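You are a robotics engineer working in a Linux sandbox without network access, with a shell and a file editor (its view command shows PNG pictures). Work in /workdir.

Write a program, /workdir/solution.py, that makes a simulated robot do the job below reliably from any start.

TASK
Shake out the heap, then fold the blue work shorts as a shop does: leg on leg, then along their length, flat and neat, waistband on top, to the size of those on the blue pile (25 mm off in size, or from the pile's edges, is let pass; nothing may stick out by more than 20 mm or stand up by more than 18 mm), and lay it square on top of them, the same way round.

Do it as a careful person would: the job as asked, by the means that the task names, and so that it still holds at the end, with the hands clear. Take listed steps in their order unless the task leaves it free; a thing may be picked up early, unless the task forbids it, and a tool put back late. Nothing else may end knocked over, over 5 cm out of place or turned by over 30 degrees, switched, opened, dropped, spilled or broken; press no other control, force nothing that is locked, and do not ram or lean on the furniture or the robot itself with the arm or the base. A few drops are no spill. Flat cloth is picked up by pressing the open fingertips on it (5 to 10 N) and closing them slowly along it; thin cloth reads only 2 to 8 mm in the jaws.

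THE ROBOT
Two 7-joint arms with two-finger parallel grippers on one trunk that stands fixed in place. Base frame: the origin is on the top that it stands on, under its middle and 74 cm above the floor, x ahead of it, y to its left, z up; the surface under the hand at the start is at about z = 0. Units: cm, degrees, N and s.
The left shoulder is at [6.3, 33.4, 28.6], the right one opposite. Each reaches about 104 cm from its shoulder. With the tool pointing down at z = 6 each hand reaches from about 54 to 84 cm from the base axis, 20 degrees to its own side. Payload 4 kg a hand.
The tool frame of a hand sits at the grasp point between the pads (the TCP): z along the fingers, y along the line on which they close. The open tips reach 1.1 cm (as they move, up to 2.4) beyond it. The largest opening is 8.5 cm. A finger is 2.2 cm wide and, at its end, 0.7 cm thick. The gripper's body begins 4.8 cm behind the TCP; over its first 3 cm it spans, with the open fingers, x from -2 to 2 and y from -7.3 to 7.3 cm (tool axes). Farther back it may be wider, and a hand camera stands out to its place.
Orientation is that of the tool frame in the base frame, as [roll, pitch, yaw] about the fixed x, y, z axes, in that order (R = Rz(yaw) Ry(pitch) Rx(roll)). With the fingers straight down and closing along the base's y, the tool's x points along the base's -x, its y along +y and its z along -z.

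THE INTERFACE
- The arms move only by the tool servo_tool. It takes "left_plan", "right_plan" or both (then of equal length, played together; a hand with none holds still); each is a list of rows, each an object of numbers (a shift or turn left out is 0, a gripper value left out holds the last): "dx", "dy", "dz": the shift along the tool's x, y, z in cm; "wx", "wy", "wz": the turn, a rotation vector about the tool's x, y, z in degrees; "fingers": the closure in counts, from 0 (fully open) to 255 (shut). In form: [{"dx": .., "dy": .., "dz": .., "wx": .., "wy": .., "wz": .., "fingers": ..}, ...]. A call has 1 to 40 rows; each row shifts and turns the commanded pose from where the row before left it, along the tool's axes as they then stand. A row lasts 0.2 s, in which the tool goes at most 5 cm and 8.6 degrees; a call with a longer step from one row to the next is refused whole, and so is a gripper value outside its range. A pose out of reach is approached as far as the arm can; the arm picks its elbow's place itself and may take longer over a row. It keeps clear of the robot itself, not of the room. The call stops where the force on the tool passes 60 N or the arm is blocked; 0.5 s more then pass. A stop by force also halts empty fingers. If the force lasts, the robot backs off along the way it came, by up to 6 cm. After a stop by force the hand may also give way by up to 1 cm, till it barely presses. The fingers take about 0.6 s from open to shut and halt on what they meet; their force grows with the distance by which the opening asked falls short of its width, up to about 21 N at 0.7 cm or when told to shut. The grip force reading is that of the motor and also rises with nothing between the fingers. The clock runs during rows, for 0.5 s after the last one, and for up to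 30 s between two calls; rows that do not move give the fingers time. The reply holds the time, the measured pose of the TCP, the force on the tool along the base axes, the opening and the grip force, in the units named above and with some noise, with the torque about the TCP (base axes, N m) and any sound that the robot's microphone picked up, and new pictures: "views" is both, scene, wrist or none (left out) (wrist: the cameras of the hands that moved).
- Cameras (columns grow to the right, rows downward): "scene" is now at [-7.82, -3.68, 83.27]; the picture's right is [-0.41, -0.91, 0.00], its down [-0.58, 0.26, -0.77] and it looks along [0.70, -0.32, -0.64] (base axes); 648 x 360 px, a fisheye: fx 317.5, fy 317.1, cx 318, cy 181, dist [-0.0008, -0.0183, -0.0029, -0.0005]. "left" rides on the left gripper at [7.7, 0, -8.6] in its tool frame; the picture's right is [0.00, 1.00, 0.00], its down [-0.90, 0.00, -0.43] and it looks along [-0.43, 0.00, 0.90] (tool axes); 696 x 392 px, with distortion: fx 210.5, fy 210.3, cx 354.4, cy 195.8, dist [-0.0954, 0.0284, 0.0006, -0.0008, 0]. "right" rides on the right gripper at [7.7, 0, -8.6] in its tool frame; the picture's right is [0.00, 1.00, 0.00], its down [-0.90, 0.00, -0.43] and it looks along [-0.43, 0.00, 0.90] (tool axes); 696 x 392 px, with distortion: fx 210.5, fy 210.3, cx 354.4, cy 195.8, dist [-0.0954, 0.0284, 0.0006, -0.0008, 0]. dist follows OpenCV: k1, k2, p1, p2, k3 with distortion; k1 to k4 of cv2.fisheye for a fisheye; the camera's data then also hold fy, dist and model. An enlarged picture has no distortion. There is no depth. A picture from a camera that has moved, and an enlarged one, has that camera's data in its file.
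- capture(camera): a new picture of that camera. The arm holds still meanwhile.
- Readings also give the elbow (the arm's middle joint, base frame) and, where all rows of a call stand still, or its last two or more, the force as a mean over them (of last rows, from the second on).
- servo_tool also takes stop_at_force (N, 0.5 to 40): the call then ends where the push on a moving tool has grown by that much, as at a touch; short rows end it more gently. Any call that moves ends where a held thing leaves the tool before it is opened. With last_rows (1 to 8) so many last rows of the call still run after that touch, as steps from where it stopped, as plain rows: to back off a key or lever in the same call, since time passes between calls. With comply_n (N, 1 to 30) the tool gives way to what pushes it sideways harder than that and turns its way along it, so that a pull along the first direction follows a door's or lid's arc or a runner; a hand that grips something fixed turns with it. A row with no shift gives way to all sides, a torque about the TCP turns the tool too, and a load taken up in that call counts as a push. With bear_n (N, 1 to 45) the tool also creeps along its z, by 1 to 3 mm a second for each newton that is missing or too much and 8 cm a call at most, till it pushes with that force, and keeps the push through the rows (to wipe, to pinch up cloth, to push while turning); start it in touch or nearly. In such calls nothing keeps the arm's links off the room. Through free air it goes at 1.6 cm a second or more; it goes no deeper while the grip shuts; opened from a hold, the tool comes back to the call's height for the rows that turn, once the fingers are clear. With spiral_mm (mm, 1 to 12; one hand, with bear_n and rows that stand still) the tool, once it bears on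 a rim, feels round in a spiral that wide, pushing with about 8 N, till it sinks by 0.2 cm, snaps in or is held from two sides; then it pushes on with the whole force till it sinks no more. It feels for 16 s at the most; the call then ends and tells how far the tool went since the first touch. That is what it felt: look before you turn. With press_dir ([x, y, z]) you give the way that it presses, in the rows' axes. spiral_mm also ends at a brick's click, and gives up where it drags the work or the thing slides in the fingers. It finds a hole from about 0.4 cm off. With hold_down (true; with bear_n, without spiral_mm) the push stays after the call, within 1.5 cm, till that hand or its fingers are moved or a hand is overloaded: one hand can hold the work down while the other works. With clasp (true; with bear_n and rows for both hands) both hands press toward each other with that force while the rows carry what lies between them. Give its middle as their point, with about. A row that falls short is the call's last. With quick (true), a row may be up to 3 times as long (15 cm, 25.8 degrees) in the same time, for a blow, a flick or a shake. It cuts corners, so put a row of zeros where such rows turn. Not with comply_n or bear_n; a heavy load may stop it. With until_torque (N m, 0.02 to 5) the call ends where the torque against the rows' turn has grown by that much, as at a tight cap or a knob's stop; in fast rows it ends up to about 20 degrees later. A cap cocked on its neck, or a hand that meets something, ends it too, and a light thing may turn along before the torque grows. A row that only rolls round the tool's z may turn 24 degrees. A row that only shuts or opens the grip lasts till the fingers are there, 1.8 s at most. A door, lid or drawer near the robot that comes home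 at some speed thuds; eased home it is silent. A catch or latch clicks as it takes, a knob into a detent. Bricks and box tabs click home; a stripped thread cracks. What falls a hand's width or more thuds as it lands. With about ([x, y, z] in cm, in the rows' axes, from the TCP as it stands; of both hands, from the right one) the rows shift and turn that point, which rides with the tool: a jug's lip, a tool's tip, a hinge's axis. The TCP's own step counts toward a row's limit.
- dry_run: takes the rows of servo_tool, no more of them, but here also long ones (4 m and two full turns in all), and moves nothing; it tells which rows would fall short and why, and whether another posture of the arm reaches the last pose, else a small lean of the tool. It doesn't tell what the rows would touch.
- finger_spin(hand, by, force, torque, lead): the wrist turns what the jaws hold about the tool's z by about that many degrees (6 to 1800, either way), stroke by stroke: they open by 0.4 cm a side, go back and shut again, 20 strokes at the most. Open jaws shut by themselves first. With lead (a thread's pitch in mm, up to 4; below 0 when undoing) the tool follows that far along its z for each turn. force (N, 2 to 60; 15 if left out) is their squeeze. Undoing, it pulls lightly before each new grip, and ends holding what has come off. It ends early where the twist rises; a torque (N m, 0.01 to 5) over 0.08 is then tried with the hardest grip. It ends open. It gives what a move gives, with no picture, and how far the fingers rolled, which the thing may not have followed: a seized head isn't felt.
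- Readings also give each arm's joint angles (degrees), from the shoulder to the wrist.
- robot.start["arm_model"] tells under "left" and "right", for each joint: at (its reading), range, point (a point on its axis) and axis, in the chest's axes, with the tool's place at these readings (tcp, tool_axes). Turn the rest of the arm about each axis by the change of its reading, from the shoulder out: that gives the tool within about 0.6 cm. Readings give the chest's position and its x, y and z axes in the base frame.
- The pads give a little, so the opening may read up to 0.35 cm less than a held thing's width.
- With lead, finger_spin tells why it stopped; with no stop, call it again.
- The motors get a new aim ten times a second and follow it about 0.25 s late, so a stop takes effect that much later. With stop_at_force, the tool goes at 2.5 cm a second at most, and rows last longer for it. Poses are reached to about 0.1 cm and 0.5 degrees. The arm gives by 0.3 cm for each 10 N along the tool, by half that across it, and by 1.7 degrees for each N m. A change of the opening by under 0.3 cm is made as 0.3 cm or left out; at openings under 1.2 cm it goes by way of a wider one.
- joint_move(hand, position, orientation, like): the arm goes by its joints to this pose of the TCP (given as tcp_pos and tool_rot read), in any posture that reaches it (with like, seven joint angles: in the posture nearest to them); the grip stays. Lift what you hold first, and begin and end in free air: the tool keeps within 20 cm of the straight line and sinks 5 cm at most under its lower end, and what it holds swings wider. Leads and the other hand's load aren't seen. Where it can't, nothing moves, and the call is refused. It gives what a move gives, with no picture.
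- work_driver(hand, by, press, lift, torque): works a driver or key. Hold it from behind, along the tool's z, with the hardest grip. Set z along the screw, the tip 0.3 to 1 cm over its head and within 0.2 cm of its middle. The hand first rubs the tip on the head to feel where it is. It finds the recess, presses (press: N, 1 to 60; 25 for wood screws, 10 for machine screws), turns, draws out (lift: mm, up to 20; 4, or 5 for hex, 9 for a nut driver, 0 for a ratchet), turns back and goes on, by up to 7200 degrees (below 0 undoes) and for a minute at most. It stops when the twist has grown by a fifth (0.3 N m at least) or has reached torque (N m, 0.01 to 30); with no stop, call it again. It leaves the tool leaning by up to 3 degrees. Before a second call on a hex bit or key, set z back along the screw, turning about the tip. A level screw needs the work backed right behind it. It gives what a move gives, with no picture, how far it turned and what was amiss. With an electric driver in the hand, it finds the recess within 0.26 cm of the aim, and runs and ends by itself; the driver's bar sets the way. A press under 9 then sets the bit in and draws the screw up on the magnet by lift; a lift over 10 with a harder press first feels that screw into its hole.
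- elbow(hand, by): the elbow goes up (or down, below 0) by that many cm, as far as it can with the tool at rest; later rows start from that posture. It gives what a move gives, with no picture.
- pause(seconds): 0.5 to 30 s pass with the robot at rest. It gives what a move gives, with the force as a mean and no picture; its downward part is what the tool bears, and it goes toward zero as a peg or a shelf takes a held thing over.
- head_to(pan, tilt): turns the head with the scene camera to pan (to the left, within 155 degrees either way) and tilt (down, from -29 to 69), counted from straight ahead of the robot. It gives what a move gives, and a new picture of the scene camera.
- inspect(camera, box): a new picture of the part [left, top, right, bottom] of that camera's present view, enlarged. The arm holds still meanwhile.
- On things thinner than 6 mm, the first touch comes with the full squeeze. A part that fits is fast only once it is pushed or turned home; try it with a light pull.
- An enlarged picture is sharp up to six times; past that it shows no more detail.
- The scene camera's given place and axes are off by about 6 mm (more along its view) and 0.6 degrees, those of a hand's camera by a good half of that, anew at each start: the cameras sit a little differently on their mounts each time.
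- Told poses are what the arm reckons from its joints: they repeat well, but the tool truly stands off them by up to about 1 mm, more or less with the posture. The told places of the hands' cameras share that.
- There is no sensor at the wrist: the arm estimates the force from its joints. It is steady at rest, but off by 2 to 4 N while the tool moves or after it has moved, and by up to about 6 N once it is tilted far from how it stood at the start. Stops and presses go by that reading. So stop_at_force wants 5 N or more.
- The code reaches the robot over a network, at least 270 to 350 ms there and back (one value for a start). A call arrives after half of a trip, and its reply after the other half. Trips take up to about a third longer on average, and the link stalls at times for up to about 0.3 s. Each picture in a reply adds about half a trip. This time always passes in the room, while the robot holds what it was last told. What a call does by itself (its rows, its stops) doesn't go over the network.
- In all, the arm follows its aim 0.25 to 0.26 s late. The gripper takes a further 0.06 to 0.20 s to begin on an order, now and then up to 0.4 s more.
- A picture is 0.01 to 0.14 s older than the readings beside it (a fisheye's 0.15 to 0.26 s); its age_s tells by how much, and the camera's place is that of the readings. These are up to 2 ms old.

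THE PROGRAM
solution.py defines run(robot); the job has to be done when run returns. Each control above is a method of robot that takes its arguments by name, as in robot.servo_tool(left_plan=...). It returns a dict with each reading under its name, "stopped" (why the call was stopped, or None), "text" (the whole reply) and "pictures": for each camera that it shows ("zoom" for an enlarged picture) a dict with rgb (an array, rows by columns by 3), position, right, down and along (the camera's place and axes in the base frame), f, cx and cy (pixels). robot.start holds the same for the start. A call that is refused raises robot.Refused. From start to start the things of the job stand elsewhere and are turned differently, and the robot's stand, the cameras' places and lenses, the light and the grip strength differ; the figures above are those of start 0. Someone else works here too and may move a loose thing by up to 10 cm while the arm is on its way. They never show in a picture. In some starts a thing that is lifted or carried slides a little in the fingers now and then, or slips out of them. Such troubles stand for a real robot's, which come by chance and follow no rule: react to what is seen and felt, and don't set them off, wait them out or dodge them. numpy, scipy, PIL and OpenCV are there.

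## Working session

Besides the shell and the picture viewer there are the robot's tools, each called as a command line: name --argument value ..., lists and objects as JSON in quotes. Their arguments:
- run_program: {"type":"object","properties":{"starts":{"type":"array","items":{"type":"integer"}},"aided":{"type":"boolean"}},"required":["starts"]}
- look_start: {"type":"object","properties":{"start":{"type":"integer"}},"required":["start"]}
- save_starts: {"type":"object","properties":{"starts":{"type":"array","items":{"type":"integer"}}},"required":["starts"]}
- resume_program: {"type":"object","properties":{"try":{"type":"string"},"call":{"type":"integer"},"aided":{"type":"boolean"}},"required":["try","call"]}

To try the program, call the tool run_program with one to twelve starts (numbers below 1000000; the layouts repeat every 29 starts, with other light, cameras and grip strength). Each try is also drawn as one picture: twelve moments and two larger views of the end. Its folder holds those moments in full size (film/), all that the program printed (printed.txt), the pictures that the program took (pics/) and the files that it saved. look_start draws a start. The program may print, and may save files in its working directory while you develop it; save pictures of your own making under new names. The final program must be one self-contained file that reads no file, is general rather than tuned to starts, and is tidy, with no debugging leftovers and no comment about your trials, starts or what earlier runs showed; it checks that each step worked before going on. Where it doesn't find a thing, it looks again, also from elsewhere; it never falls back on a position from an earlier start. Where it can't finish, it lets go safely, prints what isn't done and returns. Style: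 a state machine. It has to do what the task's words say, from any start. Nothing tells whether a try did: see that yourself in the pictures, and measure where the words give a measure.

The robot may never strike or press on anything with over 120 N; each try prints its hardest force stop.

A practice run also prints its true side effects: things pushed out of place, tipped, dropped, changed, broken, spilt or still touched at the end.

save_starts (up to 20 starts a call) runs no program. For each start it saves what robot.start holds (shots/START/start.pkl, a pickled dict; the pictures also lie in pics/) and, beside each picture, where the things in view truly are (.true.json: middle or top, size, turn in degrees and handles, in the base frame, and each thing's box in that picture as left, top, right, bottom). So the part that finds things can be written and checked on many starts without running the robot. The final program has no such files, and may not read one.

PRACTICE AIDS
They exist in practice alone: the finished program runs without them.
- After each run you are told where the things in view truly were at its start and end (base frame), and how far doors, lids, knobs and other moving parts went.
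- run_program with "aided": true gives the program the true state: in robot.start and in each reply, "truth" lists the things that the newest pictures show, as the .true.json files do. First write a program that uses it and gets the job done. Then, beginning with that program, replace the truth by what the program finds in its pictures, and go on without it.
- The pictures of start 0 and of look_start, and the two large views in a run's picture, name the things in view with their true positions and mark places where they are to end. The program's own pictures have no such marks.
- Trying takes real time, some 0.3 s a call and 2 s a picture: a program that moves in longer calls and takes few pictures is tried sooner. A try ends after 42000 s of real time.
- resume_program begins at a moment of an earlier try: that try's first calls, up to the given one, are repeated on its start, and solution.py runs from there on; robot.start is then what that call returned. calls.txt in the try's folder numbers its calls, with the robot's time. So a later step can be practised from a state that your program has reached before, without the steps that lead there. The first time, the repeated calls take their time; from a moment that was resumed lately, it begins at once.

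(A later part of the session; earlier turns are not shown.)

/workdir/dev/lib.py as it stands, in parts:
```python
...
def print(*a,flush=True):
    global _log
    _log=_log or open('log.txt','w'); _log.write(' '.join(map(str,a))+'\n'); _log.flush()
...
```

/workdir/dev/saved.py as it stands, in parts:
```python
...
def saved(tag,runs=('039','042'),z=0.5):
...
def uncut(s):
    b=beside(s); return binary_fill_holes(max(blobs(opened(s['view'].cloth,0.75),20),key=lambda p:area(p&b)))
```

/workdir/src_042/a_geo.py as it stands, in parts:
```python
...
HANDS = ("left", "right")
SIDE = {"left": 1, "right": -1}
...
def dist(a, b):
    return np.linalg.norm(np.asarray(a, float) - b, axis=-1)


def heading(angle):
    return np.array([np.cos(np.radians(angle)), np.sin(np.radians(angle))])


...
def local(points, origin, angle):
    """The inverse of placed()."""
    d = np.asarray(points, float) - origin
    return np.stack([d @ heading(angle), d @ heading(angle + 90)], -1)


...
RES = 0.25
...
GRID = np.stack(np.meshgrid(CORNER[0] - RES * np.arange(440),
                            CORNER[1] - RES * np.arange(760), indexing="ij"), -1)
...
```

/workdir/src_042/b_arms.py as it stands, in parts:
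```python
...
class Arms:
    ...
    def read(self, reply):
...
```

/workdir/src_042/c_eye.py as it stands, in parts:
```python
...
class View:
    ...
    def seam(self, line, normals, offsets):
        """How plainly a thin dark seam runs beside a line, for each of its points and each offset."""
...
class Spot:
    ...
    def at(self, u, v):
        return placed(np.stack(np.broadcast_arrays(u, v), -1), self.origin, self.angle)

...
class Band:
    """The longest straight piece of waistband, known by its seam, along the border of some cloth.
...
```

```bash
cd /workdir; cat src/d_job.py
```

```text
# ---------------------------------------------------------------- the job

# Trailing the shorts from one hand: its way along, and the height of their lowest corner if it hung free.
TRAIL_PATH = [(0, 3), (14, -1), (30, -8), (45, -17), (55, -27)]

# Ways of laying hanging cloth: the hands' distance before the end, and their height.
PAIR_PATH = [(44, 44), (31, 38), (19, 29), (8, 19), (0, 11)]
OPEN_PATH = [(48, 46), (34, 40), (23, 30), (6, 7), (0, 1.5)]
HALVED_PATH = [(33, 28), (20, 22.5), (9, 13.5), (4.5, 5.5), (0, 1.3)]
FOLD_PATH = [(35, 27), (28, 22.5), (21, 17.5), (13, 12.5), (4, 5), (0, 1.8)]
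PAIR_SPANS = (52, 44, 36)

# The shorts, leg on leg: first axis from the waist to the hems, second axis from
# the middle fold to the side seams.
HALVED = np.array([(0, 0), (0, 18.5), (4, 18.5), (26, 26.3), (45.5, 29), (45.5, 3), (26, 0)])
CROSS_FOLD = 26.4       # from the waist, at the side seams
FOLDED_WIDTH = 30.4

# How thick a pinch reads that holds both legs: side by side at the hems, and leg on leg.
TWO_HEMS, TWO_LEGS, TWO_PLEATS = 0.305, 0.425, 1.0

# Where the folded shorts are patted, in the axes of HALVED: waistband, middle fold, cross fold, side seam.
PATS = [(2.3, 19.5), (2.3, 17.5), (2.3, 15.5), (2.3, 3), (2.3, 1), (8, 1.5), (14, 1.5), (19, 1.5),
        (23, 1.5), (23.2, 4.5), (23.5, 9), (23.8, 14), (24.1, 19), (24.4, 23.5), (24.6, 26.5),
        (19, 24.5), (13.5, 22.5), (15, 28.5), (9, 28.5), (8, 20), (14, 12), (14, 8.5), (14, 5), (2.3, 2)]

TIME_LIMIT = 1000       # s; after that the shorts aren't shaken out again
FULL_ROUND = 220        # s, about, from the heap to the pile
MOST_SETBACKS = 12


class Job:
    """The states of the job. Each does one step or checks one, and names the next."""

    def __init__(self, robot):
        self.arms = Arms(robot)
        self.eye = Eye(robot, self.arms)
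        self.random = np.random.default_rng(0)
        self.plan = None
        self.doubled = False        # whether leg may still lie on leg while the shorts are shaken out
        self.undone = "the shorts aren't folded"

    def time_for(self, seconds):
        return self.arms.reply["time"] + seconds < VAR['limit']

    def look_round(self):
        """Finds the table and the pile, and chooses where to work."""
        arms, eye = self.arms, self.eye
        arms.home()
        eye.aim(0)
        eye.calibrate()
        arms.withdraw(fingers=0)
        eye.survey()
        eye.find_pile()
        self.plan = Plan(eye)
        return self.take_heap

    # -------------------------------------------------------- shaking out

    def take_heap(self):
        """Pinches the shorts, however they lie, near one of their ends."""
        arms, eye = self.arms, self.eye
        mask = eye.search(eye.shorts_in, 1.5)
        if mask is None:
            raise Setback("the shorts aren't in sight")
        inner = depth(mask)
        places = GRID[(inner > min(2.2, 0.7 * inner.max())) & (eye.on_wood > 2)]
        if not len(places):
            raise Setback("the shorts lie at the table's edge")
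        offsets = places - GRID[mask].mean(0)
        merit = np.hypot(*offsets.T) + 0.27 * offsets @ heading(self.random.uniform(0, 360))
        costs = {hand: effort(hand, places) - merit for hand in HANDS}
        hand = min(HANDS, key=lambda hand: costs[hand].min() + 0.02 * dist(places.mean(0), shoulder(hand)[:2]))
        place = places[costs[hand].argmin()]
        note('heap %s %s area %d' % (hand, place, area(mask)))  #DEV
        opening, self.doubled = LIGHT_PINCH if self.doubled else 8.0, False
        arms.pinch({hand: Grip(place, bearing(place - shoulder(hand)[:2]), opening)}, over=0.3)
        return self.held_by(hand)

    def held_by(self, hand):
        """Starts a round of shaking out from one hand."""
        self.arms.check_hold([hand])
        self.holder, self.tails, self.misses = hand, 0, 0
        return self.shake_out

    def over_tail(self, u, z):
        return {self.holder: aloft(self.holder, self.plan.tail[self.holder].at(u, 0), z, self.tail_yaw)}

    def shake_out(self):
        """Shakes the shorts from one hand, and sees how far down they hang."""
        arms, eye, holder = self.arms, self.eye, self.holder
        if not self.time_for(0):
            return self.give_up
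        spot, other = self.plan.tail[holder], OTHER[holder]
        self.tail_yaw = bearing(spot.origin - shoulder(holder)[:2]) + SIDE[holder] * self.random.uniform(0, 60)
        arms.move(arms.lift(22), {**arms.lift(40, [holder]), other: arms.rest_pose(other)},
                  self.over_tail(0, 79), step=8)
        arms.shake([holder], 10)
        arms.check_hold([holder])
        view = eye.view(PILE_TOP)
        if eye.pile_moved(view):
            self.plan = Plan(eye)
            return self.shake_out
        self.length = eye.hanging_length(view, holder)
        note('hang L %.1f' % self.length); tell()  #DEV
        return self.take_tail

    def take_tail(self):
        """Trails the shorts over the table, and pinches their lowest corner with the other hand."""
        arms, eye, holder = self.arms, self.eye, self.holder
        picker, spot = OTHER[holder], self.plan.tail[holder]
        length = self.length + min(((66 if self.tails else 59) - self.length) / 2, 5) - 4 * (self.misses % 3)
        arms.move(*[self.over_tail(u, length + z) for u, z in TRAIL_PATH], step=6)
        if arms.twisted(holder):
            arms.unwind(holder, arms.poses[holder])
        arms.check_hold([holder])
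        view = eye.around([spot.at(6, 0), spot.at(24, 0)], 22)
        mask = eye.shorts(view)
        light = self.length < 46 and self.tails > 0 and self.misses % 2 == 0
        grips = choose_yaws({picker: tail_grip(mask, -spot.way, 2.5, light)})
        show('tail', view, mask, [], grips)  #DEV
        if eye.free(grips[picker].place, 2):
            arms.pinch(grips)
        if not arms.holds(picker):
            self.misses += 1
            return self.shake_out
        self.tails, self.misses = self.tails + 1, 0
        if self.length > 51 or self.tails > 2:
            self.pickers = [picker]
            return self.held_by_both()
        arms.move(arms.lift(12, [picker]))
        arms.let_go([holder])
        self.holder = picker
        return self.shake_out

    def held_by_both(self):
        """Starts the tries at spreading the shorts with a new pair of grips."""
        self.pair_spot, self.spans, self.shifted = self.plan.pair, list(PAIR_SPANS), False
        return self.lay_pair

    def lay_pair(self):
        """Spreads the shorts by two far corners. These are both hems once the waistband lands last."""
        arms, spot, span = self.arms, self.pair_spot, self.spans[0]
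        if not self.time_for(0):
            return self.give_up
        hold = Hold(arms, np.clip(arms.span(), 24, min(span, 44)), yaw=-90)
        hold.carry(abreast(spot.at, -PAIR_PATH[0][0], span), 54)
        hold.stretch(span + 2, 2)
        arms.shake()
        hold.lay(spot.origin, spot.way, PAIR_PATH)
        return self.check_pair

    def check_pair(self):
        """Looks for the waistband where the cloth landed last."""
        arms, eye, spot = self.arms, self.eye, self.pair_spot
        view = eye.around([spot.at(-24, 14), spot.at(-24, -14)], 24)
        near_hands = spot.local(GRID)[..., 0] > -10
        band = self.band = Band(view, eye.shorts_uncut(view), eye.pile_mask | near_hands, spot.angle)
        self.apex = tail_grip(eye.shorts(view), -spot.way, 5)
        show('pair', view, eye.shorts_uncut(view), list(band.corners.values()), {'left': self.apex})  #DEV
        found = band.length > 16 and abs(wrap(band.angle - spot.angle)) < 30
        if band.whole:
            marks = spot.local(np.linspace(*band.corners.values(), 5))
        elif found:
            marks = np.c_[np.full(5, spot.local(band.middle)[0]), np.linspace(-19, 19, 5)]
        else:
            marks = spot.local([self.apex.place])
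        free = eye.free(spot.at(*marks.T), 0.6 if len(marks) > 1 else 2)
        if band.whole and free:
            arms.let_go()
            self.open_lays = self.regrips = 0
            return self.lay_open
        if not free and not self.shifted:
            if len(marks) == 1 and value_at(eye.off_pile, self.apex.place) < 3:
                marks = np.r_[marks, marks + 9 * unit(spot.local(eye.pile[0]) - marks[0])]
            self.pair_spot, self.shifted = self.plan.pair_for(marks), True
            return self.lay_pair
        if found and len(self.spans) > 1:
            self.spans.pop(0)
            self.pair_spot = self.plan.pair_for(marks - (3, 0))
            return self.lay_pair
        return self.take_apex

    def take_apex(self):
        """One hand gives up its corner for the one that landed farthest behind."""
        arms, place = self.arms, self.apex.place
        hands = sorted(HANDS, key=lambda hand: (self.pickers[-2:] == [hand] * 2, dist(place, arms.xy(hand))))
        able = [hand for hand in hands if dist(place, arms.xy(OTHER[hand])) > 22
                and efforts({hand: place[None], OTHER[hand]: arms.xy(OTHER[hand])[None]}) < 10]
        log('apex', hands, able)  #DEV
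        if not able or len(self.pickers) > 4 or not self.eye.free(place, 2):
            return self.recover
        arms.let_go(able[:1])
        arms.pinch(choose_yaws({able[0]: self.apex}))
        arms.check_hold()
        self.pickers.append(able[0])
        return self.held_by_both()

    def lay_open(self):
        """Shakes the shorts out by the corners of the waistband and lays them open."""
        arms, spot, band = self.arms, self.plan.open, self.band
        self.open_lays += 1
        waist = Spot(band.middle, band.angle)
        grips = {hand: Grip(waist.at(2.3, SIDE[hand] * (band.width / 2 - 1.9)), band.angle + 90, 4.6)
                 for hand in HANDS}
        arms.pinch(choose_yaws(grips, abreast(spot.at, 2, 31)))
        arms.check_hold()
        hold = Hold(arms, arms.span() + np.clip(WAIST - band.width - 0.6, 0, 1.5))
        hold.carry(abreast(spot.at, OPEN_PATH[0][0] - 1, 31), 53)
        arms.shake(stroke=7)
        side_look(self, 'whang')  #DEV
        hold.lay(spot.at(1, 0), -spot.way, OPEN_PATH)
        hold.release(-1.5 * spot.way, 4.0)
        arms.withdraw()
        return self.check_open

    def check_open(self):
        """The waistband must lie straight, and both legs drawn out to their length."""
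        eye, spot = self.eye, self.plan.open
        view = eye.around([spot.at(u, v) for u in (8, 38) for v in (-14, 14)], 16)
        mask = eye.shorts_uncut(view)
        band = self.band = Band(view, mask, eye.pile_mask, spot.angle)
        show('open', view, mask, list(band.corners.values()))  #DEV
        if not band.whole and not band.cornered:
            raise Setback("the waistband doesn't lie straight")
        waist = Spot(band.middle, band.angle)
        self.lying = Spot(waist.at(front(waist.local(GRID[mask]), np.arange(-3, 3.1, 0.5)), 0), band.angle)
        middle, ends = leg_ends(view, self.lying) or (0, [0, 0])
        log('NOTE ends', round(middle, 1), ends)  #DEV
        leeway = 0.5 * (self.open_lays - 1)
        if band.whole and min(ends) > LENGTH - 3.1 - leeway and np.ptp(ends) < 2.3 + leeway:
            self.hem, self.strokes = (min(np.mean(ends), min(ends) + 0.5) - 3.1, middle), 0
            return self.check_gap(view)
        if self.open_lays > 3:
            raise Setback("the legs don't lie straight")
        return self.lay_open

    # -------------------------------------------------------- folding

    def check_gap(self, view):
        """The legs must lie so close that one open hand takes both."""
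        u, v = self.hem
        v, self.gap = gap_at(view, self.lying, u, v)
        self.hem = u, v
        log('NOTE gap %.1f at %.1f %.1f' % (self.gap, u, v))  #DEV
        if self.gap < 4.3 or self.strokes > 1:
            return self.take_middle
        rows = [(row, *gap_at(view, self.lying, row, v)) for row in np.arange(u, 29, -0.5)]
        self.stroke = min(rows, key=lambda row: abs(row[2] - 6.0))
        return self.close_gap

    def close_gap(self):
        """Strokes the legs towards each other."""
        arms, lying, (u, v, gap) = self.arms, self.lying, self.stroke
        hand = OTHER[self.plan.waist_hand]
        self.strokes += 1
        stroke = Grip(lying.at(u, v), lying.angle, 8.5, rest=max(2.5, 9.2 - gap))
        arms.pinch(choose_yaws({hand: stroke}), force=6)
        arms.withdraw([hand], fingers=closure(stroke.rest + 0.7))
        view = self.eye.around([lying.at(36, 0)], 20)
        show('gap', view, view.cloth)  #DEV
        return self.check_gap(view)

    def take_middle(self):
        """Pinches the middle of the waistband with one hand, and both legs' inner hems with the other."""
        lying, waist_hand, (u, v) = self.lying, self.plan.waist_hand, self.hem
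        more = 0.7 * self.regrips
        grips = {waist_hand: Grip(lying.at(2.0 + more, 0), lying.angle, 4.5 + more),
                 OTHER[waist_hand]: Grip(lying.at(u - more, v), lying.angle,
                                         np.clip(self.gap + VAR['hstrip'] + more, 5.5, 8.5))}
        if self.arms.grasp(choose_yaws(grips, endwise(self.plan.halved.at, 0, waist_hand)), TWO_HEMS):
            self.regrips = 0
            return self.lay_halved
        self.regrips += 1
        if self.regrips > 2:
            raise Setback("one hand can't get hold of both legs")
        return self.check_open

    def lay_halved(self):
        """Hangs the shorts by their middle line, so that leg meets leg, and lays them flat."""
        arms, spot = self.arms, self.plan.halved
        hold = Hold(arms, arms.span() + VAR['hstretch'])
        hold.carry(endwise(spot.at, HALVED_PATH[0][0] - 10, self.plan.waist_hand), 38)
        note('carried')  #DEV
        arms.shake(stroke=7)
        side_look(self, 'hhang')  #DEV
        if not arms.thickness_within(TWO_HEMS):
            raise Setback("a leg slipped out of the fingers")
        way = heading(spot.angle - 90)
        hold.lay(spot.at(LENGTH / 2 - 0.5, 2), way, HALVED_PATH)
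        hold.release(4.5 * way, 3.5)
        arms.withdraw()
        return self.check_halved

    def check_halved(self):
        """The outline must be that of one leg, with the waistband square across its end."""
        eye, spot = self.eye, self.plan.halved
        view = eye.around(placed(HALVED, spot.origin, spot.angle), 9)
        mask = eye.shorts(view)
        misfit, origin, angle = fit_outline(HALVED, mask, view.covered | eye.pile_mask,
                                            [np.r_[spot.origin, spot.angle]])
        points = local(GRID[mask], origin, angle)
        corner = front(points, np.arange(3, 16, 0.5)), front(points[:, ::-1], np.arange(3, 26, 0.5))
        self.lying, self.points = Spot(placed(corner, origin, angle), angle), points - corner
        plain, *seam = band_seam(view, self.lying)
        log('NOTE halved %.3f' % misfit, origin.round(1), round(angle, 1), 'area', round(area(mask)), 'seam', np.round([plain, *seam], 3))  #DEV
        show('halved', view, mask, [], None, placed(HALVED, origin, angle))  #DEV
        neat = misfit < VAR['hfit'] and plain > 0.03 and np.ptp(seam) < VAR['hseam']
        if misfit > 0.25 or not neat and self.time_for(FULL_ROUND):
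            self.doubled = True
            raise Setback("leg doesn't lie on leg")
        eye.look_at_pile()
        return self.take_cross_fold

    def take_cross_fold(self):
        """Pinches both ends of the cross fold, which slants so that the folded shorts get the pile's width."""
        lying, points = self.lying, self.points
        line = points[abs(points[:, 0] - CROSS_FOLD) < 1.2, 1]
        ends = {"left": np.percentile(line, 99.5), "right": np.percentile(line, 0.5)}
        outward = points @ (0.3, 1)
        hem = points[outward > np.percentile(outward, 99.8)].mean(0)
        slant = np.clip((FOLDED_WIDTH + 0.9 - hem[1]) / (2 * max(hem[0] - CROSS_FOLD, 8)), 0, 0.08)
        shift, opening = ((0, 5.2), (-0.8, 4.6), (0.5, 6.2))[self.regrips]
        marks = {hand: (CROSS_FOLD + shift + slant * (v - 24), v - 2.5 * SIDE[hand]) for hand, v in ends.items()}
        log('fold', np.round(list(ends.values()), 1), hem.round(1), slant.round(3))  #DEV
        centre, angle = self.eye.pile
        self.goal = Spot(placed((-FOLDED_WIDTH / 2, 13.4), centre, angle), angle - 90)
        self.places = {hand: self.goal.at(u - 1.5, v) for hand, (u, v) in marks.items()}
        grips = {hand: Grip(lying.at(*mark), lying.angle + 90 - np.degrees(slant), opening)
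                 for hand, mark in marks.items()}
        most = TWO_PLEATS if self.regrips < 2 else np.inf
        if self.arms.grasp(choose_yaws(grips, self.places), TWO_LEGS, most, over=0.4, force=9):
            return self.lay_on_pile
        self.regrips += 1
        if self.regrips > 2:
            self.doubled = True
            raise Setback("the hands can't get hold of both legs")
        return self.check_halved

    def lay_on_pile(self):
        """Lifts the shorts by their cross fold and lays them on the pile, waistband on top."""
        arms, places = self.arms, self.places
        hold = Hold(arms, arms.span() + 0.2)
        way = heading(bearing(places["left"] - places["right"]) - 90)
        hold.carry({hand: place - FOLD_PATH[0][0] * way for hand, place in places.items()}, 37)
        note('carried')  #DEV
        arms.shake(stroke=VAR['fshake'])
        side_look(self, 'fhang')  #DEV
        if not arms.thickness_within(TWO_LEGS) and self.time_for(FULL_ROUND):
            raise Setback("a leg slipped out of the fingers")
        hold.lay((places["left"] + places["right"]) / 2, way, FOLD_PATH, PILE_TOP)
        hold.release(1.5 * way, 3.5)
        self.undone = "the shorts don't lie neatly on the pile"
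        arms.withdraw()
        final_look(self, 'placed')  #DEV
        return self.pat_flat

    def pat_flat(self):
        """Presses the folds and the waistband flat with the fingertips."""
        arms, goal = self.arms, self.goal
        places, yaw = goal.at(*np.transpose(PATS)), goal.angle + 90
        efforts_by_hand = np.array([effort(hand, places, 4, yaw) for hand in HANDS])
        main = efforts_by_hand.sum(1).argmin()
        others = efforts_by_hand[main] > efforts_by_hand[1 - main] + 4
        for hand, share in ((HANDS[main], places[~others]), (HANDS[1 - main], places[others])):
            if len(share):
                grip = choose_yaws({hand: Grip(share.mean(0), yaw, 2.5)})[hand]
                arms.pat(hand, [level(hand, place, PILE_TOP + VAR['pat'], grip.yaw) for place in share], grip.opening)
        return self.check_done

    def check_done(self):
        """Nothing may stick out over the pile, and the waistband must lie on top along its edge."""
        eye, (centre, angle) = self.eye, self.eye.pile
        view = eye.from_hand(centre, PILE_TOP + 1)
        mask = eye.pieces(opened(view.cloth, 0.5), 300)
        points = local(GRID[mask[0]], centre, angle) if mask else np.full((1, 2), 99.0)
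        low, high = points.min(0), points.max(0)
        plain, *seam = band_seam(view, self.goal)
        log('NOTE done', low.round(1), high.round(1), 'seam', np.round([plain, *seam], 3))  #DEV
        show('done', view, mask[0] if mask else None, poly=placed([(-15.85, -13.9), (15.85, -13.9), (15.85, 13.9), (-15.85, 13.9)], centre, angle), z=4.2)  #DEV
        final_look(self, 'final')  #DEV
        inside = np.all(np.maximum(-low, high) < np.array(PILE_SIZE) / 2 + 1.9)
        if inside and plain > 0.03 and 1.8 < min(seam) and max(seam) < 7 and np.ptp(seam) < 2.2:
            self.undone = None
            return None
        return self.take_back if self.time_for(FULL_ROUND) else self.give_up

    # -------------------------------------------------------- setbacks

    def take_back(self):
        """Takes badly folded shorts off the pile again, by the waistband or else by the cross fold."""
        arms = self.arms
        for mark, opening in (((3, 14), LIGHT_PINCH), ((3, 4), 5), ((20, 8), 5), ((20, 18), 6)):
            place = self.goal.at(*mark)
            hand = min(HANDS, key=lambda hand: effort(hand, place[None]))
            arms.pinch(choose_yaws({hand: Grip(place, self.goal.angle + 90, opening)}), over=PILE_TOP + 0.3)
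            if arms.holds(hand):
                self.undone = "the shorts aren't folded"
                return self.held_by(hand)
            arms.withdraw([hand], fingers=closure(4))
        return self.give_up

    def single_hold(self):
        """Leaves the shorts to one hand at most and clears the other away. Returns the holder or None."""
        arms = self.arms

        def drawback(hand):
            return arms.width(hand) + 0.15 * (hand != arms.latest) + effort(hand, arms.xy(hand)[None], 20)[0] / 30

        holder = min(filter(arms.holds, HANDS), key=drawback, default=None)
        free = [hand for hand in HANDS if hand != holder]
        arms.let_go(free)
        arms.play({hand: [raised(arms.poses[hand], z) for z in (4, 8, 12)] for hand in free})
        if holder is not None and dist(arms.xy(holder), arms.rest_pose(OTHER[holder])[:2]) < 35:
            arms.move(arms.lift(30, [holder]), {holder: aloft(holder, np.array([45, 0]), 45, arms.yaw(holder))})
        arms.home(free)
        if holder is not None and arms.twisted(holder):
            xy = arms.xy(holder)
            arms.unwind(holder, aloft(holder, xy, 40, bearing(xy - shoulder(holder)[:2])))
        return holder

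    def recover(self):
        """Goes on from a hand that still holds the shorts, or else from the heap."""
        if self.plan is None:
            return self.look_round
        holder = self.single_hold()
        if not self.time_for(0):
            return self.give_up
        return self.take_heap if holder is None else self.held_by(holder)

    def give_up(self):
        """Lays down what a hand still holds, on bare wood, and clears the hands away."""
        arms = self.arms
        if self.plan is not None and any(arms.holds(hand) for hand in HANDS):
            self.holder = self.single_hold()
            self.tail_yaw = arms.yaw(self.holder)
            arms.move(arms.lift(40, [self.holder]), self.over_tail(0, 70), self.over_tail(14, 35),
                      self.over_tail(14, 10), step=6)
        arms.let_go()
        arms.withdraw()
        return None


def run(robot):
    job = Job(robot)
    begin(job)  #DEV
    state, setbacks = job.look_round, 0
    while state is not None and setbacks < MOST_SETBACKS + 3:
        try:
            log('==', state.__name__)  #DEV
            job.arms.raise_elbows()
            state = state()
        except (Setback, robot.Refused) as setback:
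            print("Setback:", setback)
            log('SETBACK', setback); note('setback')  #DEV
            setbacks += 1
            state = job.recover if setbacks < MOST_SETBACKS else job.give_up
        if state == job.give_up and VAR['quit']: return  #DEV
    if state is not None:
        job.arms.let_go()
    print("Not done: " + job.undone if job.undone else "The shorts lie folded on the pile.")
```

```bash
cd /workdir; cat dev/ed.py dev/saved.py dev/mock.py dev/brief.py; cat /tmp/t1.py; ls runs | tail -5; ls /tmp/*.py
```

```text
J='/workdir/src/d_job.py'; B='/workdir/src/b_arms.py'; P='/workdir/src/d_plan.py'; Z='/workdir/src/z_dev.py'; C='/workdir/src/c_eye.py'; A='/workdir/src/a_geo.py'
def sub(f,a,b,n=1):
    s=open(f).read(); assert s.count(a)>=1,(f,a); open(f,'w').write(s.replace(a,b) if n==0 else s.replace(a,b,n))
def cut(f,a,b,new):
    s=open(f).read(); i=s.index(a); j=s.index(b,i); open(f,'w').write(s[:i]+new+s[j:])
"""Saved zoom pictures by tag, with truth."""
import sys,glob,re,json,pickle; sys.path[:0]=['/workdir/dev']; import cam
exec(''.join(open(f'/workdir/src/{n}.py').read() for n in ('a_geo','b_arms','c_eye','d_plan','d_job')))
def log(*a): pass
def saved(tag,runs=('039','042'),z=0.5):
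    for d in sorted(sum([glob.glob(f'/workdir/runs/{n}_start*') for n in runs],[])):
        L=open(d+'/log.txt').read().split('\n')
        ts=[float(l.split()[1]) for l in open(d+'/calls.txt') if l.strip().endswith('inspect')]
        zs=sorted(glob.glob(d+'/pics/*_zoom.png')); assert len(ts)==len(zs),(d,len(ts),len(zs))
        err=np.array(re.findall(r'-?[\d.]+',[l for l in L if l.startswith('calib')][0])[1:],float)
        scenes=sorted(glob.glob(d+'/pics/*_scene.png')); wide=corrected(cam.load(scenes[1]),err); wood,tone=tones(wide)
        for i,l in enumerate(L):
            if l.startswith('show '+tag):
                t=float(re.search(r' t ([\d.]+)',l).group(1)); k=np.searchsorted(ts,t)
                if tag=='done': k-=1
                p=cam.load(zs[k]); p={a:(np.array(b) if isinstance(b,list) else b) for a,b in p.items()}
                pl=[re.findall(r'-?[\d.]+',x) for x in L[:i] if x.startswith('pile ')]; pl=[np.array(x,float) for x in pl if float(x[0])<0.15][-1]
                pile=(pl[1:3],pl[3])
                if tag=='done': tn=float(np.median(plan_blueness(p,z)[0][dist(GRID,pile[0])<5])); view=View(p,tn,z,[])
                else: view=View(corrected(p,err),tone,z,[])
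                shape=placed(FOLDED,*pile); pm=grown(filled(shape)|filled(cast(wide,lifted(shape,PILE_TOP),0)),1.5)
                C=np.array(json.loads(L[i+1][5:].split(' neck')[0])); neck=np.array(json.loads(L[i+1].split(' neck ')[1].split(' top')[0]))
                plan=[x for x in L[:i] if x.startswith('plan')][-1]; sp=[Spot(np.array(a),b) for a,b,c in eval('['+plan.split(' ',2)[2].replace(') (','),(')+']')]
                yield dict(name=d[14:]+'@%d'%t,view=view,pile=pile,pile_mask=pm,C=C,neck=neck,open=sp[3],halved=sp[4],next=L[i+2])
def beside(s):
    b=s['view'].cloth&~s['pile_mask']; parts=blobs(opened(b,0.75),25); return binary_fill_holes(grown(parts[0],1.0)&b)
def uncut(s):
    b=beside(s); return binary_fill_holes(max(blobs(opened(s['view'].cloth,0.75),20),key=lambda p:area(p&b)))
"""Kinematic stand-in: checks row limits, reach and code paths with drawn pictures."""
import sys,os,pickle,glob,inspect as I; sys.path.insert(0,'/workdir/dev'); import cam
st=int(sys.argv[1]); d=f'/tmp/mock_start{st}'; os.makedirs(d,exist_ok=True); os.chdir(d)
for f in glob.glob('*.jpg'): os.remove(f)
exec(open('/workdir/solution.py').read())
TB=pickle.load(open('/workdir/dev/tables.pkl','rb'))[st%29]; PL=pickle.load(open('/workdir/dev/piles.pkl','rb'))[st%29]
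wide=cam.load(sorted(glob.glob(f'/workdir/runs/0[01]*_start{st%29}/pics/005_scene.png'))[-1])
exec(open('/workdir/dev/fake.py').read()); _D['st']=st
class Refused(Exception): pass
class Robot:
    Refused=Refused
    def __init__(s):
        s.p={h:np.array([40.,30*SIDE[h],30]) for h in HANDS}; s.R={h:DOWN.copy() for h in HANDS}; s.w=dict.fromkeys(HANDS,8.5); s.t=0; s.start=s.rep(); s.taut=iter([56]*40)
    def rep(s,**k):
        r={'time':round(s.t,1),'stopped':None,'text':'','pictures':{},**k}
        for h in HANDS:
            r[h+'_tcp_pos']=s.p[h].tolist(); r[h+'_tool_rot']=Rotation.from_matrix(s.R[h]).as_euler('xyz',degrees=True).tolist(); r[h+'_width']=s.w[h]; r[h+'_ft_force']=[0,0,0]; r[h+'_joint angles']=[-SIDE[h]*bearing(s.p[h]-shoulder(h)),0,0,0,0,0,0]
            w=s.p[h]-31*s.R[h][:,2]-shoulder(h); D=np.linalg.norm(w); e=np.arctan2(w[2],np.hypot(*w[:2]))+np.arccos(np.clip((42.1**2+D*D-31.4**2)/(2*42.1*D),-1,1))
            r[h+'_elbow']=shoulder(h)+42.1*np.r_[np.cos(e)*unit(w[:2]),np.sin(e)]
        return r
    def servo_tool(s,left_plan=None,right_plan=None,quick=False,stop_at_force=None,**k):
        P={h:p for h,p in (('left',left_plan),('right',right_plan)) if p}; n={len(p) for p in P.values()}; assert len(n)==1 and 1<=min(n)<=40,n
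        lim=next(s.taut) if stop_at_force else 999; worst=0; gap=99; roll=0
        for i in range(min(n)):
            for h,p in P.items():
                r=p[i]; dd=np.array([r.get(x,0) for x in ('dx','dy','dz')]); w=np.array([r.get(x,0) for x in ('wx','wy','wz')]); m=3 if quick else 1
                assert np.linalg.norm(dd)<=5*m and np.linalg.norm(w)<=8.6*m,(i,h,dd,w)
                s.p[h]=s.p[h]+s.R[h]@dd; s.R[h]=s.R[h]@Rotation.from_rotvec(w,degrees=True).as_matrix()
                if 'fingers' in r: assert 0<=r['fingers']<=255; s.w[h]=max(0.8,8.5*(1-r['fingers']/255))
                a=s.R[h][:,2]; worst=max(worst,float(posture(h,s.p[h]+TIP*a,np.degrees(np.arccos(np.clip(-a[2],-1,1)))*unit(a[:2]))[0]))
                out=bearing(s.p[h]-31*a-shoulder(h)); x=s.R[h][:,0]; lean=np.degrees(np.arccos(np.clip(-a[2],-1,1)))*unit(a[:2]); yw=bearing((tool_axes([0,0,0,0,*lean])@DOWN).T@x)
                roll=max(roll,abs(wrap(yw-out)))
            s.t+=0.2
            A=Arms.__new__(Arms); A.reply=s.rep(); pts={h:[(x,r) for a,b,r in A.links()[4*k:4*k+4]+A.grippers()[3*k:3*k+3] for x in np.linspace(a,b,6)] for k,h in enumerate(HANDS)}
            gap=min(gap,min(dist(x,y)-r-q for x,r in pts['left'] for y,q in pts['right']))
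            if dist(s.p['left'],s.p['right'])>lim: break
        if worst>1 or gap<2 or roll>135: log('  MOCK strain %.1f gap %.1f roll %.0f'%(worst,gap,roll),[f.function for f in I.stack()[2:5]],s.p['left'].round(),s.p['right'].round())
        s.t+=0.9; return s.rep()
    def joint_move(s,hand,position,orientation,like=None):
        s.p[hand]=np.array(position); s.R[hand]=Rotation.from_euler('xyz',orientation,degrees=True).as_matrix(); s.t+=6; return s.rep()
    def draw(s,p): return drawn(p,TB,(np.array(PL[:2]),PL[2]))
    def elbow(s,hand,by): return s.rep()
    def head_to(s,pan,tilt): return s.rep(pictures={'scene':s.draw(wide)})
    def capture(s,camera):
        if camera=='scene': return s.rep(pictures={camera:s.draw(wide)})
        R=s.R[camera]; p=dict(rgb=np.zeros((392,696,3),'u1'),position=s.p[camera]+R@[7.7,0,-8.6],right=R@[0,1,0],down=R@[-.9,0,-.43],along=R@[-.43,0,.9],f=210,cx=348,cy=196)
        s.hp=p; return s.rep(pictures={camera:s.draw(p)})
    def inspect(s,camera,box):
        assert box[2]>box[0] and box[3]>box[1]
        if camera!='scene': return {'pictures':{'zoom':s.draw(dict(s.hp,rgb=np.zeros((784,1392,3),'u1'),f=420,cx=696,cy=392))}}
        r=cam.ray(wide,[[(box[0]+box[2])/2,(box[1]+box[3])/2],[box[0],box[1]]]); a=r[0]; rt=unit(np.cross(wide['down'],a))
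        p=dict(rgb=np.zeros((648,648,3),'u1'),position=np.array(wide['position']),along=a,right=rt,down=np.cross(a,rt),f=324*317/(max(box[2]-box[0],box[3]-box[1])/2),cx=324,cy=324)
        return {'pictures':{'zoom':s.draw(p)}}
_D['truth']={'own_corners':[[0,0,0]]*4,'neck':[0,0,0],'top_z':0,'lies_open':0,'corners':[[0,0,0]]*4}
run(Robot()); print(st,open('log.txt').read() if len(sys.argv)>2 else ''.join(l for l in open('log.txt') if l.startswith(('plan','  MOCK','SETB','Trace','NOTE','pair ','apex'))))
"""Compact log: states, grips against the true corners."""
import sys,re,glob,json,numpy as np
N=['H0','H1','W0','W1']
for d in sorted(glob.glob(f'/workdir/runs/{sys.argv[1]}_start*'),key=lambda d:int(d.split('start')[-1])):
    if len(sys.argv)>2 and d.split('start')[-1] not in sys.argv[2:]: continue
    L=open(d+'/log.txt').read().split('\n'); out=[]
    for i,l in enumerate(L):
        if l.startswith(('hang L','show pair','show apex','whang','hhang','fhang','show open','show halved')):
            t=re.search(r' t ([\d.]+)',l).group(1); s=l.split(' t ')[0].replace('show ','').replace('hang L ','L')+'@'+t.split('.')[0]
            if L[i+1].startswith('   T'):
                C=np.array(json.loads(L[i+1][5:].split(' neck')[0]))
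                for h,p,w in re.findall(r'\| ([lr]) (\[[^]]*\]) F\S+ w([\d.]+)',l):
                    if float(w)<2: p=np.array(json.loads(p))[:3]; k=np.linalg.norm(C-p,axis=1); s+=f' {h}:{N[k.argmin()]}+{k.min():.0f}/{w}'
                if l.startswith('hang'): s+=' trueL%.0f'%(79-min(C[:2,2].min()-3,C[2:,2].min()))
                if l.startswith(('show open','show halved')): s+=' open'+re.search(r'open ([\d.]+)',L[i+1]).group(1)+' top'+re.search(r'top ([\d.]+)',L[i+1]).group(1)
            out.append(s)
        elif l.startswith('span'): out.append('s'+l.split()[1])
        elif l.startswith(('SETBACK','SHORT')): out.append(l[:75])
        elif l.startswith(('LAY','FINAL','pair ','Trace','GIVE','NOTE')): out.append(l.replace('.0,',',').replace('.0]',']').replace(', ',','))
    print('##',d.split('start')[-1],' | '.join(out))
exec(open('/workdir/dev/saved.py').read())
S=list(saved('open')); pickle.dump([(s['name']) for s in S],open('/tmp/names.pkl','wb'))
tiles=[]
for s in S:
    view,spot=s['view'],s['open']; mask=uncut(s)
    pts=spot.local(GRID[mask&~s['pile_mask']]); cs={}
    for h in HANDS:
        near=pts[dist(pts,(-2,SIDE[h]*18.5))<7]
        cs[h]=near[(near@(-1,SIDE[h])).argmax()] if len(near) else np.array([0,0.])
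    W=spot.local(s['C'][2:,:2]); W=W[np.argsort(-W[:,1])]; nk=spot.local(s['neck'][:2])
    us=np.arange(3,19,RES); vs=np.arange(-5,5,0.08)
    pl=view.seam(spot.at(us,0),np.tile(heading(spot.angle+90),(len(us),1)),vs)
    pl2=cv2.dilate(pl,np.ones((1,5)))
    best=max((np.mean(np.minimum(pl2[np.arange(len(us)),np.linspace(a,b,len(us)).round().astype(int)],0.06)),vs[a],vs[b]) for a in range(0,len(vs),2) for b in range(max(a-36,0),min(a+37,len(vs)),2))
    print(s['name'],'corners',np.round([cs['left'],cs['right']],1).tolist(),'true',W.round(1).tolist(),'neck',nk.round(1),'mid %.1f'%((cs['left'][1]+cs['right'][1])/2),'seam',np.round(best,3))
    G=spot.at(*np.meshgrid(np.arange(-6,24,0.1)[::-1],np.arange(-22,22,0.1)[::-1],indexing='ij'))
    im=sample(view.picture,view.picture['rgb'],lifted(G,0.5))[0]; im=np.clip(im*(130/np.median(im)),0,255).astype('u1').copy()
    c=lambda q:(int((22-q[1])*10),int((24-q[0])*10))
    for q in cs.values(): cv2.circle(im,c(q),4,(255,0,255),1)
    cv2.circle(im,c((3,best[1])),3,(255,0,0),1); cv2.circle(im,c((19,best[2])),3,(255,0,0),1); cv2.circle(im,c(nk),2,(255,255,0),-1)
    cv2.putText(im,s['name'],(2,12),0,0.45,(255,255,0)); tiles.append(cv2.resize(im,None,fx=.75,fy=.75,interpolation=cv2.INTER_AREA))
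while len(tiles)%6: tiles.append(0*tiles[0])
cv2.imwrite('/workdir/dev/m.png',np.vstack([np.hstack(tiles[i:i+6]) for i in range(0,len(tiles),6)])[...,::-1])
042_start19
042_start4
042_start6
042_start8
042_start9
/tmp/e1.py
/tmp/e2.py
/tmp/e3.py
/tmp/e4.py
/tmp/e5.py
/tmp/e6.py
/tmp/p9.py
/tmp/sol_032.py
/tmp/t1.py
```

```bash
cd /workdir; cat > /tmp/t2.py <<'E'
exec(open('/workdir/dev/saved.py').read())
S=list(saved('open')); 
for s in S:
    view,spot=s['view'],s['open']; mask=uncut(s)
    pts=spot.local(GRID[mask&~s['pile_mask']]); cs={}
    for h in HANDS:
        near=pts[dist(pts,(-2,SIDE[h]*18.5))<7]
        cs[h]=near[(near@(-1,SIDE[h])).argmax()] if len(near) else np.array([0,0.])
    W=spot.local(s['C'][2:,:2]); W=W[np.argsort(-W[:,1])]; nk=spot.local(s['neck'][:2])
    us=np.arange(3,19,RES); vs=np.arange(-5,5,0.08)
    pl=view.seam(spot.at(us,0),np.tile(heading(spot.angle+90),(len(us),1)),vs)
    pl2=cv2.dilate(pl,np.ones((1,5)))
    best=max((np.mean(np.minimum(pl2[np.arange(len(us)),np.linspace(a,b,len(us)).round().astype(int)],0.06)),vs[a],vs[b]) for a in range(0,len(vs),2) for b in range(max(a-36,0),min(a+37,len(vs)),2))
    b=Band(view,mask,s['pile_mask'],spot.angle)
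    H=spot.local(s['C'][:2,:2])
    print(s['name'].ljust(14),'c',np.round([cs['left'],cs['right']],1).tolist(),'w %.1f'%dist(*cs.values()),'T',W.round(1).tolist(),'nk',nk.round(1),'seam',np.round(best,3),'band %.0f %s %s'%(b.length,int(b.cornered),int(b.whole)),'H',H.round(0).tolist(),s['next'][:30])
E
python3 /tmp/t2.py | sed 's/, /,/g'
```

```text
039_start0@154 c [[-1.7,18.5],[-1.3,-18.5]] w 37.0 T [[-2.4,18.3],[-1.7,-19.1]] nk [-2.8  0.1] seam [0.044 0.28  0.12 ] band 29 1 1 H [[45.0,28.0],[42.0,-28.0]] NOTE ends -0.8 [45.0,45.25]
039_start10@157 c [[-2.0,18.1],[-0.8,-18.9]] w 37.0 T [[-2.4,18.4],[-1.0,-19.5]] nk [-2.6 -0.5] seam [ 0.056 -0.2    0.44 ] band 33 1 1 H [[42.0,29.0],[45.0,-25.0]] NOTE ends 0.9 [45.75,44.5]
039_start13@236 c [[0.2,17.8],[0.4,-19.3]] w 37.1 T [[-0.5,17.5],[-0.4,-19.5]] nk [-2.3 -0.3] seam [ 0.056 -0.52  -0.36 ] band 32 1 1 H [[44.0,25.0],[46.0,-19.0]] NOTE ends 0.9 [43.5,45.0]
039_start16@147 c [[-0.6,18.2],[-1.0,-18.7]] w 36.9 T [[-0.8,19.0],[-1.0,-18.8]] nk [-1.9 -0.4] seam [ 0.06 -0.36 -0.04] band 32 1 1 H [[44.0,-27.0],[43.0,30.0]] NOTE ends 1.9 [46.0,44.0]
039_start18@154 c [[0.0,18.6],[-1.1,-18.5]] w 37.2 T [[-0.3,19.0],[-1.7,-18.5]] nk [-1.9 -0.1] seam [ 0.06 -0.68 -1.16] band 35 1 1 H [[44.0,-29.0],[44.0,27.0]] NOTE ends 0.1 [44.75,43.0]
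039_start18@298 c [[0.4,18.2],[-0.7,-18.2]] w 36.5 T [[0.0,18.9],[-1.1,-18.3]] nk [-0.9  0.3] seam [ 0.06 -0.52 -0.52] band 32 1 1 H [[46.0,-26.0],[42.0,30.0]] NOTE ends 1.9 [45.0,42.75]
039_start19@286 c [[-1.2,18.2],[-1.4,-18.5]] w 36.7 T [[-1.4,18.3],[-2.2,-18.9]] nk [-3.2  0.3] seam [ 0.059 -0.04   0.28 ] band 34 1 1 H [[42.0,24.0],[44.0,-27.0]] NOTE ends 0.4 [45.75,46.5]
039_start2@222 c [[-1.2,17.8],[-0.6,-18.7]] w 36.5 T [[-1.3,17.7],[-0.7,-19.6]] nk [-2.5 -0.1] seam [ 0.057  0.12  -0.04 ] band 34 1 1 H [[39.0,22.0],[45.0,-21.0]] NOTE ends 0.2 [45.0,45.0]
039_start21@192 c [[-1.4,19.8],[-2.5,-18.1]] w 37.9 T [[-2.1,19.5],[-2.7,-18.9]] nk [-2.8  0.6] seam [0.051 0.44  0.12 ] band 32 1 1 H [[42.0,28.0],[42.0,-28.0]] NOTE ends 0.5 [45.25,45.0]
039_start3@173 c [[-1.3,17.9],[-1.5,-19.2]] w 37.1 T [[-1.6,17.9],[-1.7,-19.7]] nk [-2.7 -0.4] seam [ 0.051  0.12  -0.68 ] band 33 1 1 H [[41.0,23.0],[42.0,-28.0]] NOTE ends 0.6 [44.5,44.75]
039_start5@144 c [[-1.6,17.7],[-1.5,-18.6]] w 36.4 T [[-1.5,17.4],[-1.5,-19.6]] nk [-2.7 -0.5] seam [ 0.06 -0.52 -0.52] band 35 1 1 H [[44.0,27.0],[44.0,-27.0]] NOTE ends 0.9 [45.75,46.25]
039_start7@169 c [[-0.4,19.8],[-1.1,-17.7]] w 37.5 T [[-1.7,18.8],[-0.7,-18.4]] nk [-3.   0.6] seam [0.058 0.12  0.28 ] band 28 1 1 H [[43.0,28.0],[45.0,-26.0]] NOTE ends 0.6 [46.75,44.75]
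042_start0@167 c [[-1.1,18.3],[-0.4,-18.1]] w 36.4 T [[-2.0,18.6],[-0.9,-18.6]] nk [-3.3  0.6] seam [0.049 0.44  1.08 ] band 30 1 1 H [[44.0,29.0],[43.0,-20.0]] NOTE ends -0.2 [45.75,46.25]
042_start0@408 c [[2.4,21.0],[-1.1,-18.4]] w 39.5 T [[-2.0,18.4],[-1.5,-18.9]] nk [-3.6  0.1] seam [ 0.045 -0.36   0.6  ] band 24 0 0 H [[41.0,29.0],[41.0,-26.0]] SETBACK the waistband doesn't 
042_start0@520 c [[-1.8,17.7],[-1.1,-18.5]] w 36.3 T [[-2.7,18.3],[-1.6,-19.0]] nk [-4. -0.] seam [0.042 0.28  0.76 ] band 27 0 0 H [[41.0,30.0],[41.0,-27.0]] SETBACK the waistband doesn't 
042_start0@608 c [[1.2,22.4],[3.0,-23.1]] w 45.5 T [[-3.6,18.0],[-3.1,-17.6]] nk [1.5 0.5] seam [ 0.045 -1.8   -0.36 ] band 13 0 0 H [[40.0,-30.0],[34.0,30.0]] SETBACK the waistband doesn't 
042_start1@307 c [[-0.2,17.8],[-0.2,-16.6]] w 34.4 T [[-0.4,18.1],[0.5,-14.1]] nk [4.2 3.3] seam [ 0.06 -1.32 -1.48] band 32 1 1 H [[45.0,-26.0],[43.0,26.0]] NOTE ends -0.8 [45.5,43.75]
042_start1@610 c [[-0.0,19.0],[-0.7,-17.7]] w 36.8 T [[-0.5,18.3],[-0.9,-17.9]] nk [-1.3  1. ] seam [ 0.059 -0.04   0.12 ] band 31 1 1 H [[45.0,-27.0],[44.0,15.0]] NOTE ends 1.6 [43.25,44.75]
042_start1@644 c [[0.1,18.3],[-0.9,-17.0]] w 35.2 T [[-0.3,17.6],[-1.1,-17.1]] nk [-1.6  1.3] seam [ 0.06  0.44 -0.52] band 31 1 1 H [[46.0,-23.0],[43.0,9.0]] NOTE ends 0 [0,0]
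042_start1@683 c [[-0.1,19.3],[-0.3,-17.5]] w 36.7 T [[0.0,18.6],[-0.4,-17.7]] nk [-1.2  1.7] seam [ 0.058 -0.04  -0.52 ] band 32 1 1 H [[46.0,-27.0],[45.0,15.0]] NOTE ends 0.5 [45.25,45.25]
042_start10@142 c [[-0.9,17.4],[-1.0,-17.8]] w 35.2 T [[-1.1,17.3],[-1.0,-19.0]] nk [-2.6 -0.3] seam [ 0.054  0.12  -0.68 ] band 31 0 0 H [[44.0,25.0],[42.0,-27.0]] SETBACK the waistband doesn't 
042_start10@375 c [[-1.7,17.7],[-2.4,-18.8]] w 36.5 T [[-1.6,18.4],[-2.6,-19.0]] nk [-2.4 -0.9] seam [ 0.055  0.28  -0.52 ] band 35 1 1 H [[41.0,-29.0],[40.0,26.0]] NOTE ends 1.0 [42.75,43.0]
042_start11@322 c [[-0.2,18.5],[-0.3,-17.5]] w 35.9 T [[-0.6,17.9],[-0.7,-18.8]] nk [-1.1 -0.1] seam [0.034 0.28  0.28 ] band 25 1 1 H [[42.0,28.0],[42.0,-28.0]] NOTE ends 0.2 [43.0,44.5]
042_start13@147 c [[-0.6,18.0],[-0.4,-18.9]] w 36.9 T [[-1.2,17.2],[-0.6,-19.4]] nk [-1.8 -0.1] seam [ 0.058 -0.2    0.6  ] band 35 1 1 H [[45.0,25.0],[44.0,-24.0]] NOTE ends 0.8 [45.5,45.0]
042_start16@148 c [[-0.5,18.6],[-1.5,-18.8]] w 37.4 T [[-0.7,19.2],[-1.7,-18.8]] nk [-1.8 -0.7] seam [ 0.06 -0.36 -0.84] band 33 1 1 H [[44.0,-30.0],[45.0,27.0]] NOTE ends 0.5 [45.25,43.25]
042_start16@188 c [[-0.6,17.9],[-1.3,-17.7]] w 35.6 T [[-0.7,18.4],[-1.1,-17.8]] nk [-2.3 -0.2] seam [ 0.06  0.12 -0.84] band 33 1 1 H [[45.0,-24.0],[45.0,25.0]] NOTE ends 0 [0,0]
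042_start16@223 c [[-1.3,17.1],[-1.3,-18.6]] w 35.7 T [[-1.0,18.6],[-1.6,-18.6]] nk [-2.3 -0.9] seam [ 0.06 -0.36 -1.  ] band 29 1 1 H [[43.0,-29.0],[43.0,27.0]] NOTE ends 0.1 [45.0,44.25]
042_start16@263 c [[-1.1,17.2],[-0.6,-17.5]] w 34.7 T [[-1.1,17.9],[-0.7,-17.5]] nk [-2.6 -0.6] seam [ 0.05  0.6  -1.96] band 32 1 1 H [[45.0,-24.0],[44.0,25.0]] NOTE ends 0 [0,0]
042_start16@297 c [[-1.0,17.9],[-2.5,-18.2]] w 36.2 T [[-1.1,18.9],[-2.8,-18.1]] nk [-2.6 -0.3] seam [ 0.06  0.28 -0.36] band 28 1 1 H [[41.0,-29.0],[43.0,28.0]] NOTE ends 1.5 [44.5,44.0]
042_start16@471 c [[-2.0,17.2],[-3.3,-17.9]] w 35.2 T [[-1.9,17.1],[-3.3,-18.4]] nk [0.5 0.1] seam [0.053 0.28  0.28 ] band 25 1 1 H [[42.0,25.0],[42.0,-28.0]] NOTE ends 2.5 [41.5,39.0]
042_start16@504 c [[-1.7,17.7],[-1.6,-18.2]] w 35.9 T [[-1.8,17.6],[-1.8,-18.2]] nk [-1.8 -0. ] seam [0.053 0.76  0.6  ] band 34 0 0 H [[42.0,27.0],[43.0,-27.0]] SETBACK the waistband doesn't 
042_start16@629 c [[-0.6,18.2],[-1.9,-18.1]] w 36.4 T [[-0.3,18.9],[-1.7,-17.7]] nk [-1.7 -0.5] seam [ 0.06 -0.04 -1.32] band 29 1 1 H [[43.0,-30.0],[43.0,27.0]] NOTE ends -0.4 [44.0,43.0]
042_start18@146 c [[-0.2,18.1],[-0.8,-18.9]] w 37.0 T [[-0.4,18.7],[-0.8,-18.5]] nk [-1.7 -0.2] seam [ 0.06 -0.2  -0.2 ] band 35 1 1 H [[43.0,-25.0],[43.0,29.0]] NOTE ends 1.0 [44.75,44.5]
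042_start19@247 c [[-1.6,17.5],[-0.9,-17.9]] w 35.4 T [[-1.7,18.1],[0.3,-15.7]] nk [-0.9  0.9] seam [ 0.057 -1.96  -2.12 ] band 30 1 1 H [[41.0,-23.0],[44.0,23.0]] NOTE ends -1.9 [43.0,42.25]
042_start19@279 c [[-1.4,17.0],[2.7,-22.8]] w 40.0 T [[-1.7,17.8],[-0.5,-15.8]] nk [-1.1  0.7] seam [ 0.049 -1.8   -2.28 ] band 23 0 0 H [[37.0,-23.0],[42.0,23.0]] SETBACK the waistband doesn't 
042_start19@421 c [[-2.5,17.7],[-2.1,-17.3]] w 35.0 T [[-1.6,17.4],[-2.8,-17.6]] nk [-3.5  0.4] seam [0.053 0.6   2.04 ] band 34 1 1 H [[42.0,22.0],[42.0,-24.0]] NOTE ends 1.6 [44.75,43.75]
042_start4@250 c [[0.9,18.9],[-0.9,-18.2]] w 37.2 T [[-0.9,18.0],[-1.0,-18.8]] nk [-3.   0.1] seam [0.045 1.24  1.08 ] band 27 0 0 H [[42.0,28.0],[44.0,-23.0]] SETBACK the waistband doesn't 
042_start4@385 c [[-1.1,18.7],[-1.9,-18.2]] w 37.0 T [[-1.4,18.8],[-2.3,-18.6]] nk [-2.1 -0.2] seam [0.058 0.76  0.28 ] band 28 1 1 H [[43.0,-28.0],[42.0,28.0]] NOTE ends 1.6 [44.75,43.25]
042_start6@474 c [[-1.8,18.7],[-2.7,-17.3]] w 36.0 T [[-2.1,18.8],[-3.1,-17.9]] nk [-3.2 -0.2] seam [0.051 1.24  2.84 ] band 34 1 1 H [[40.0,-26.0],[40.0,26.0]] NOTE ends 2.5 [41.5,42.75]
042_start6@510 c [[-2.7,16.4],[-2.6,-18.0]] w 34.5 T [[-2.6,18.0],[-2.9,-18.7]] nk [-3.9 -1.1] seam [0.059 0.44  2.2  ] band 32 1 1 H [[41.0,-25.0],[39.0,27.0]] NOTE ends 0 [0,0]
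042_start6@539 c [[1.2,18.8],[-2.6,-16.9]] w 35.9 T [[-2.2,18.0],[-3.5,-17.8]] nk [ 0.4 -0.6] seam [0.06 1.56 2.52] band 27 0 0 H [[39.0,-25.0],[38.0,26.0]] SETBACK the waistband doesn't 
042_start8@264 c [[-2.0,19.3],[-1.9,-16.3]] w 35.7 T [[-1.7,18.3],[-1.6,-18.0]] nk [-3.2  0.6] seam [0.055 1.4   0.6  ] band 28 1 1 H [[42.0,26.0],[42.0,-26.0]] NOTE ends 0.0 [43.75,45.0]
042_start9@209 c [[-2.6,19.0],[-1.2,-18.9]] w 37.9 T [[-3.3,18.5],[-1.6,-18.7]] nk [-3.8 -0.4] seam [ 0.06 -0.2  -0.2 ] band 31 1 1 H [[42.0,26.0],[44.0,-28.0]] NOTE ends -1.1 [46.0,44.5]
042_start9@437 c [[-2.3,18.6],[-0.6,-19.4]] w 38.0 T [[-2.9,18.9],[-2.1,-18.2]] nk [-3.5 -0.5] seam [ 0.06 -0.2   0.28] band 31 1 1 H [[42.0,-28.0],[43.0,29.0]] NOTE ends -1.2 [45.0,43.5]
```

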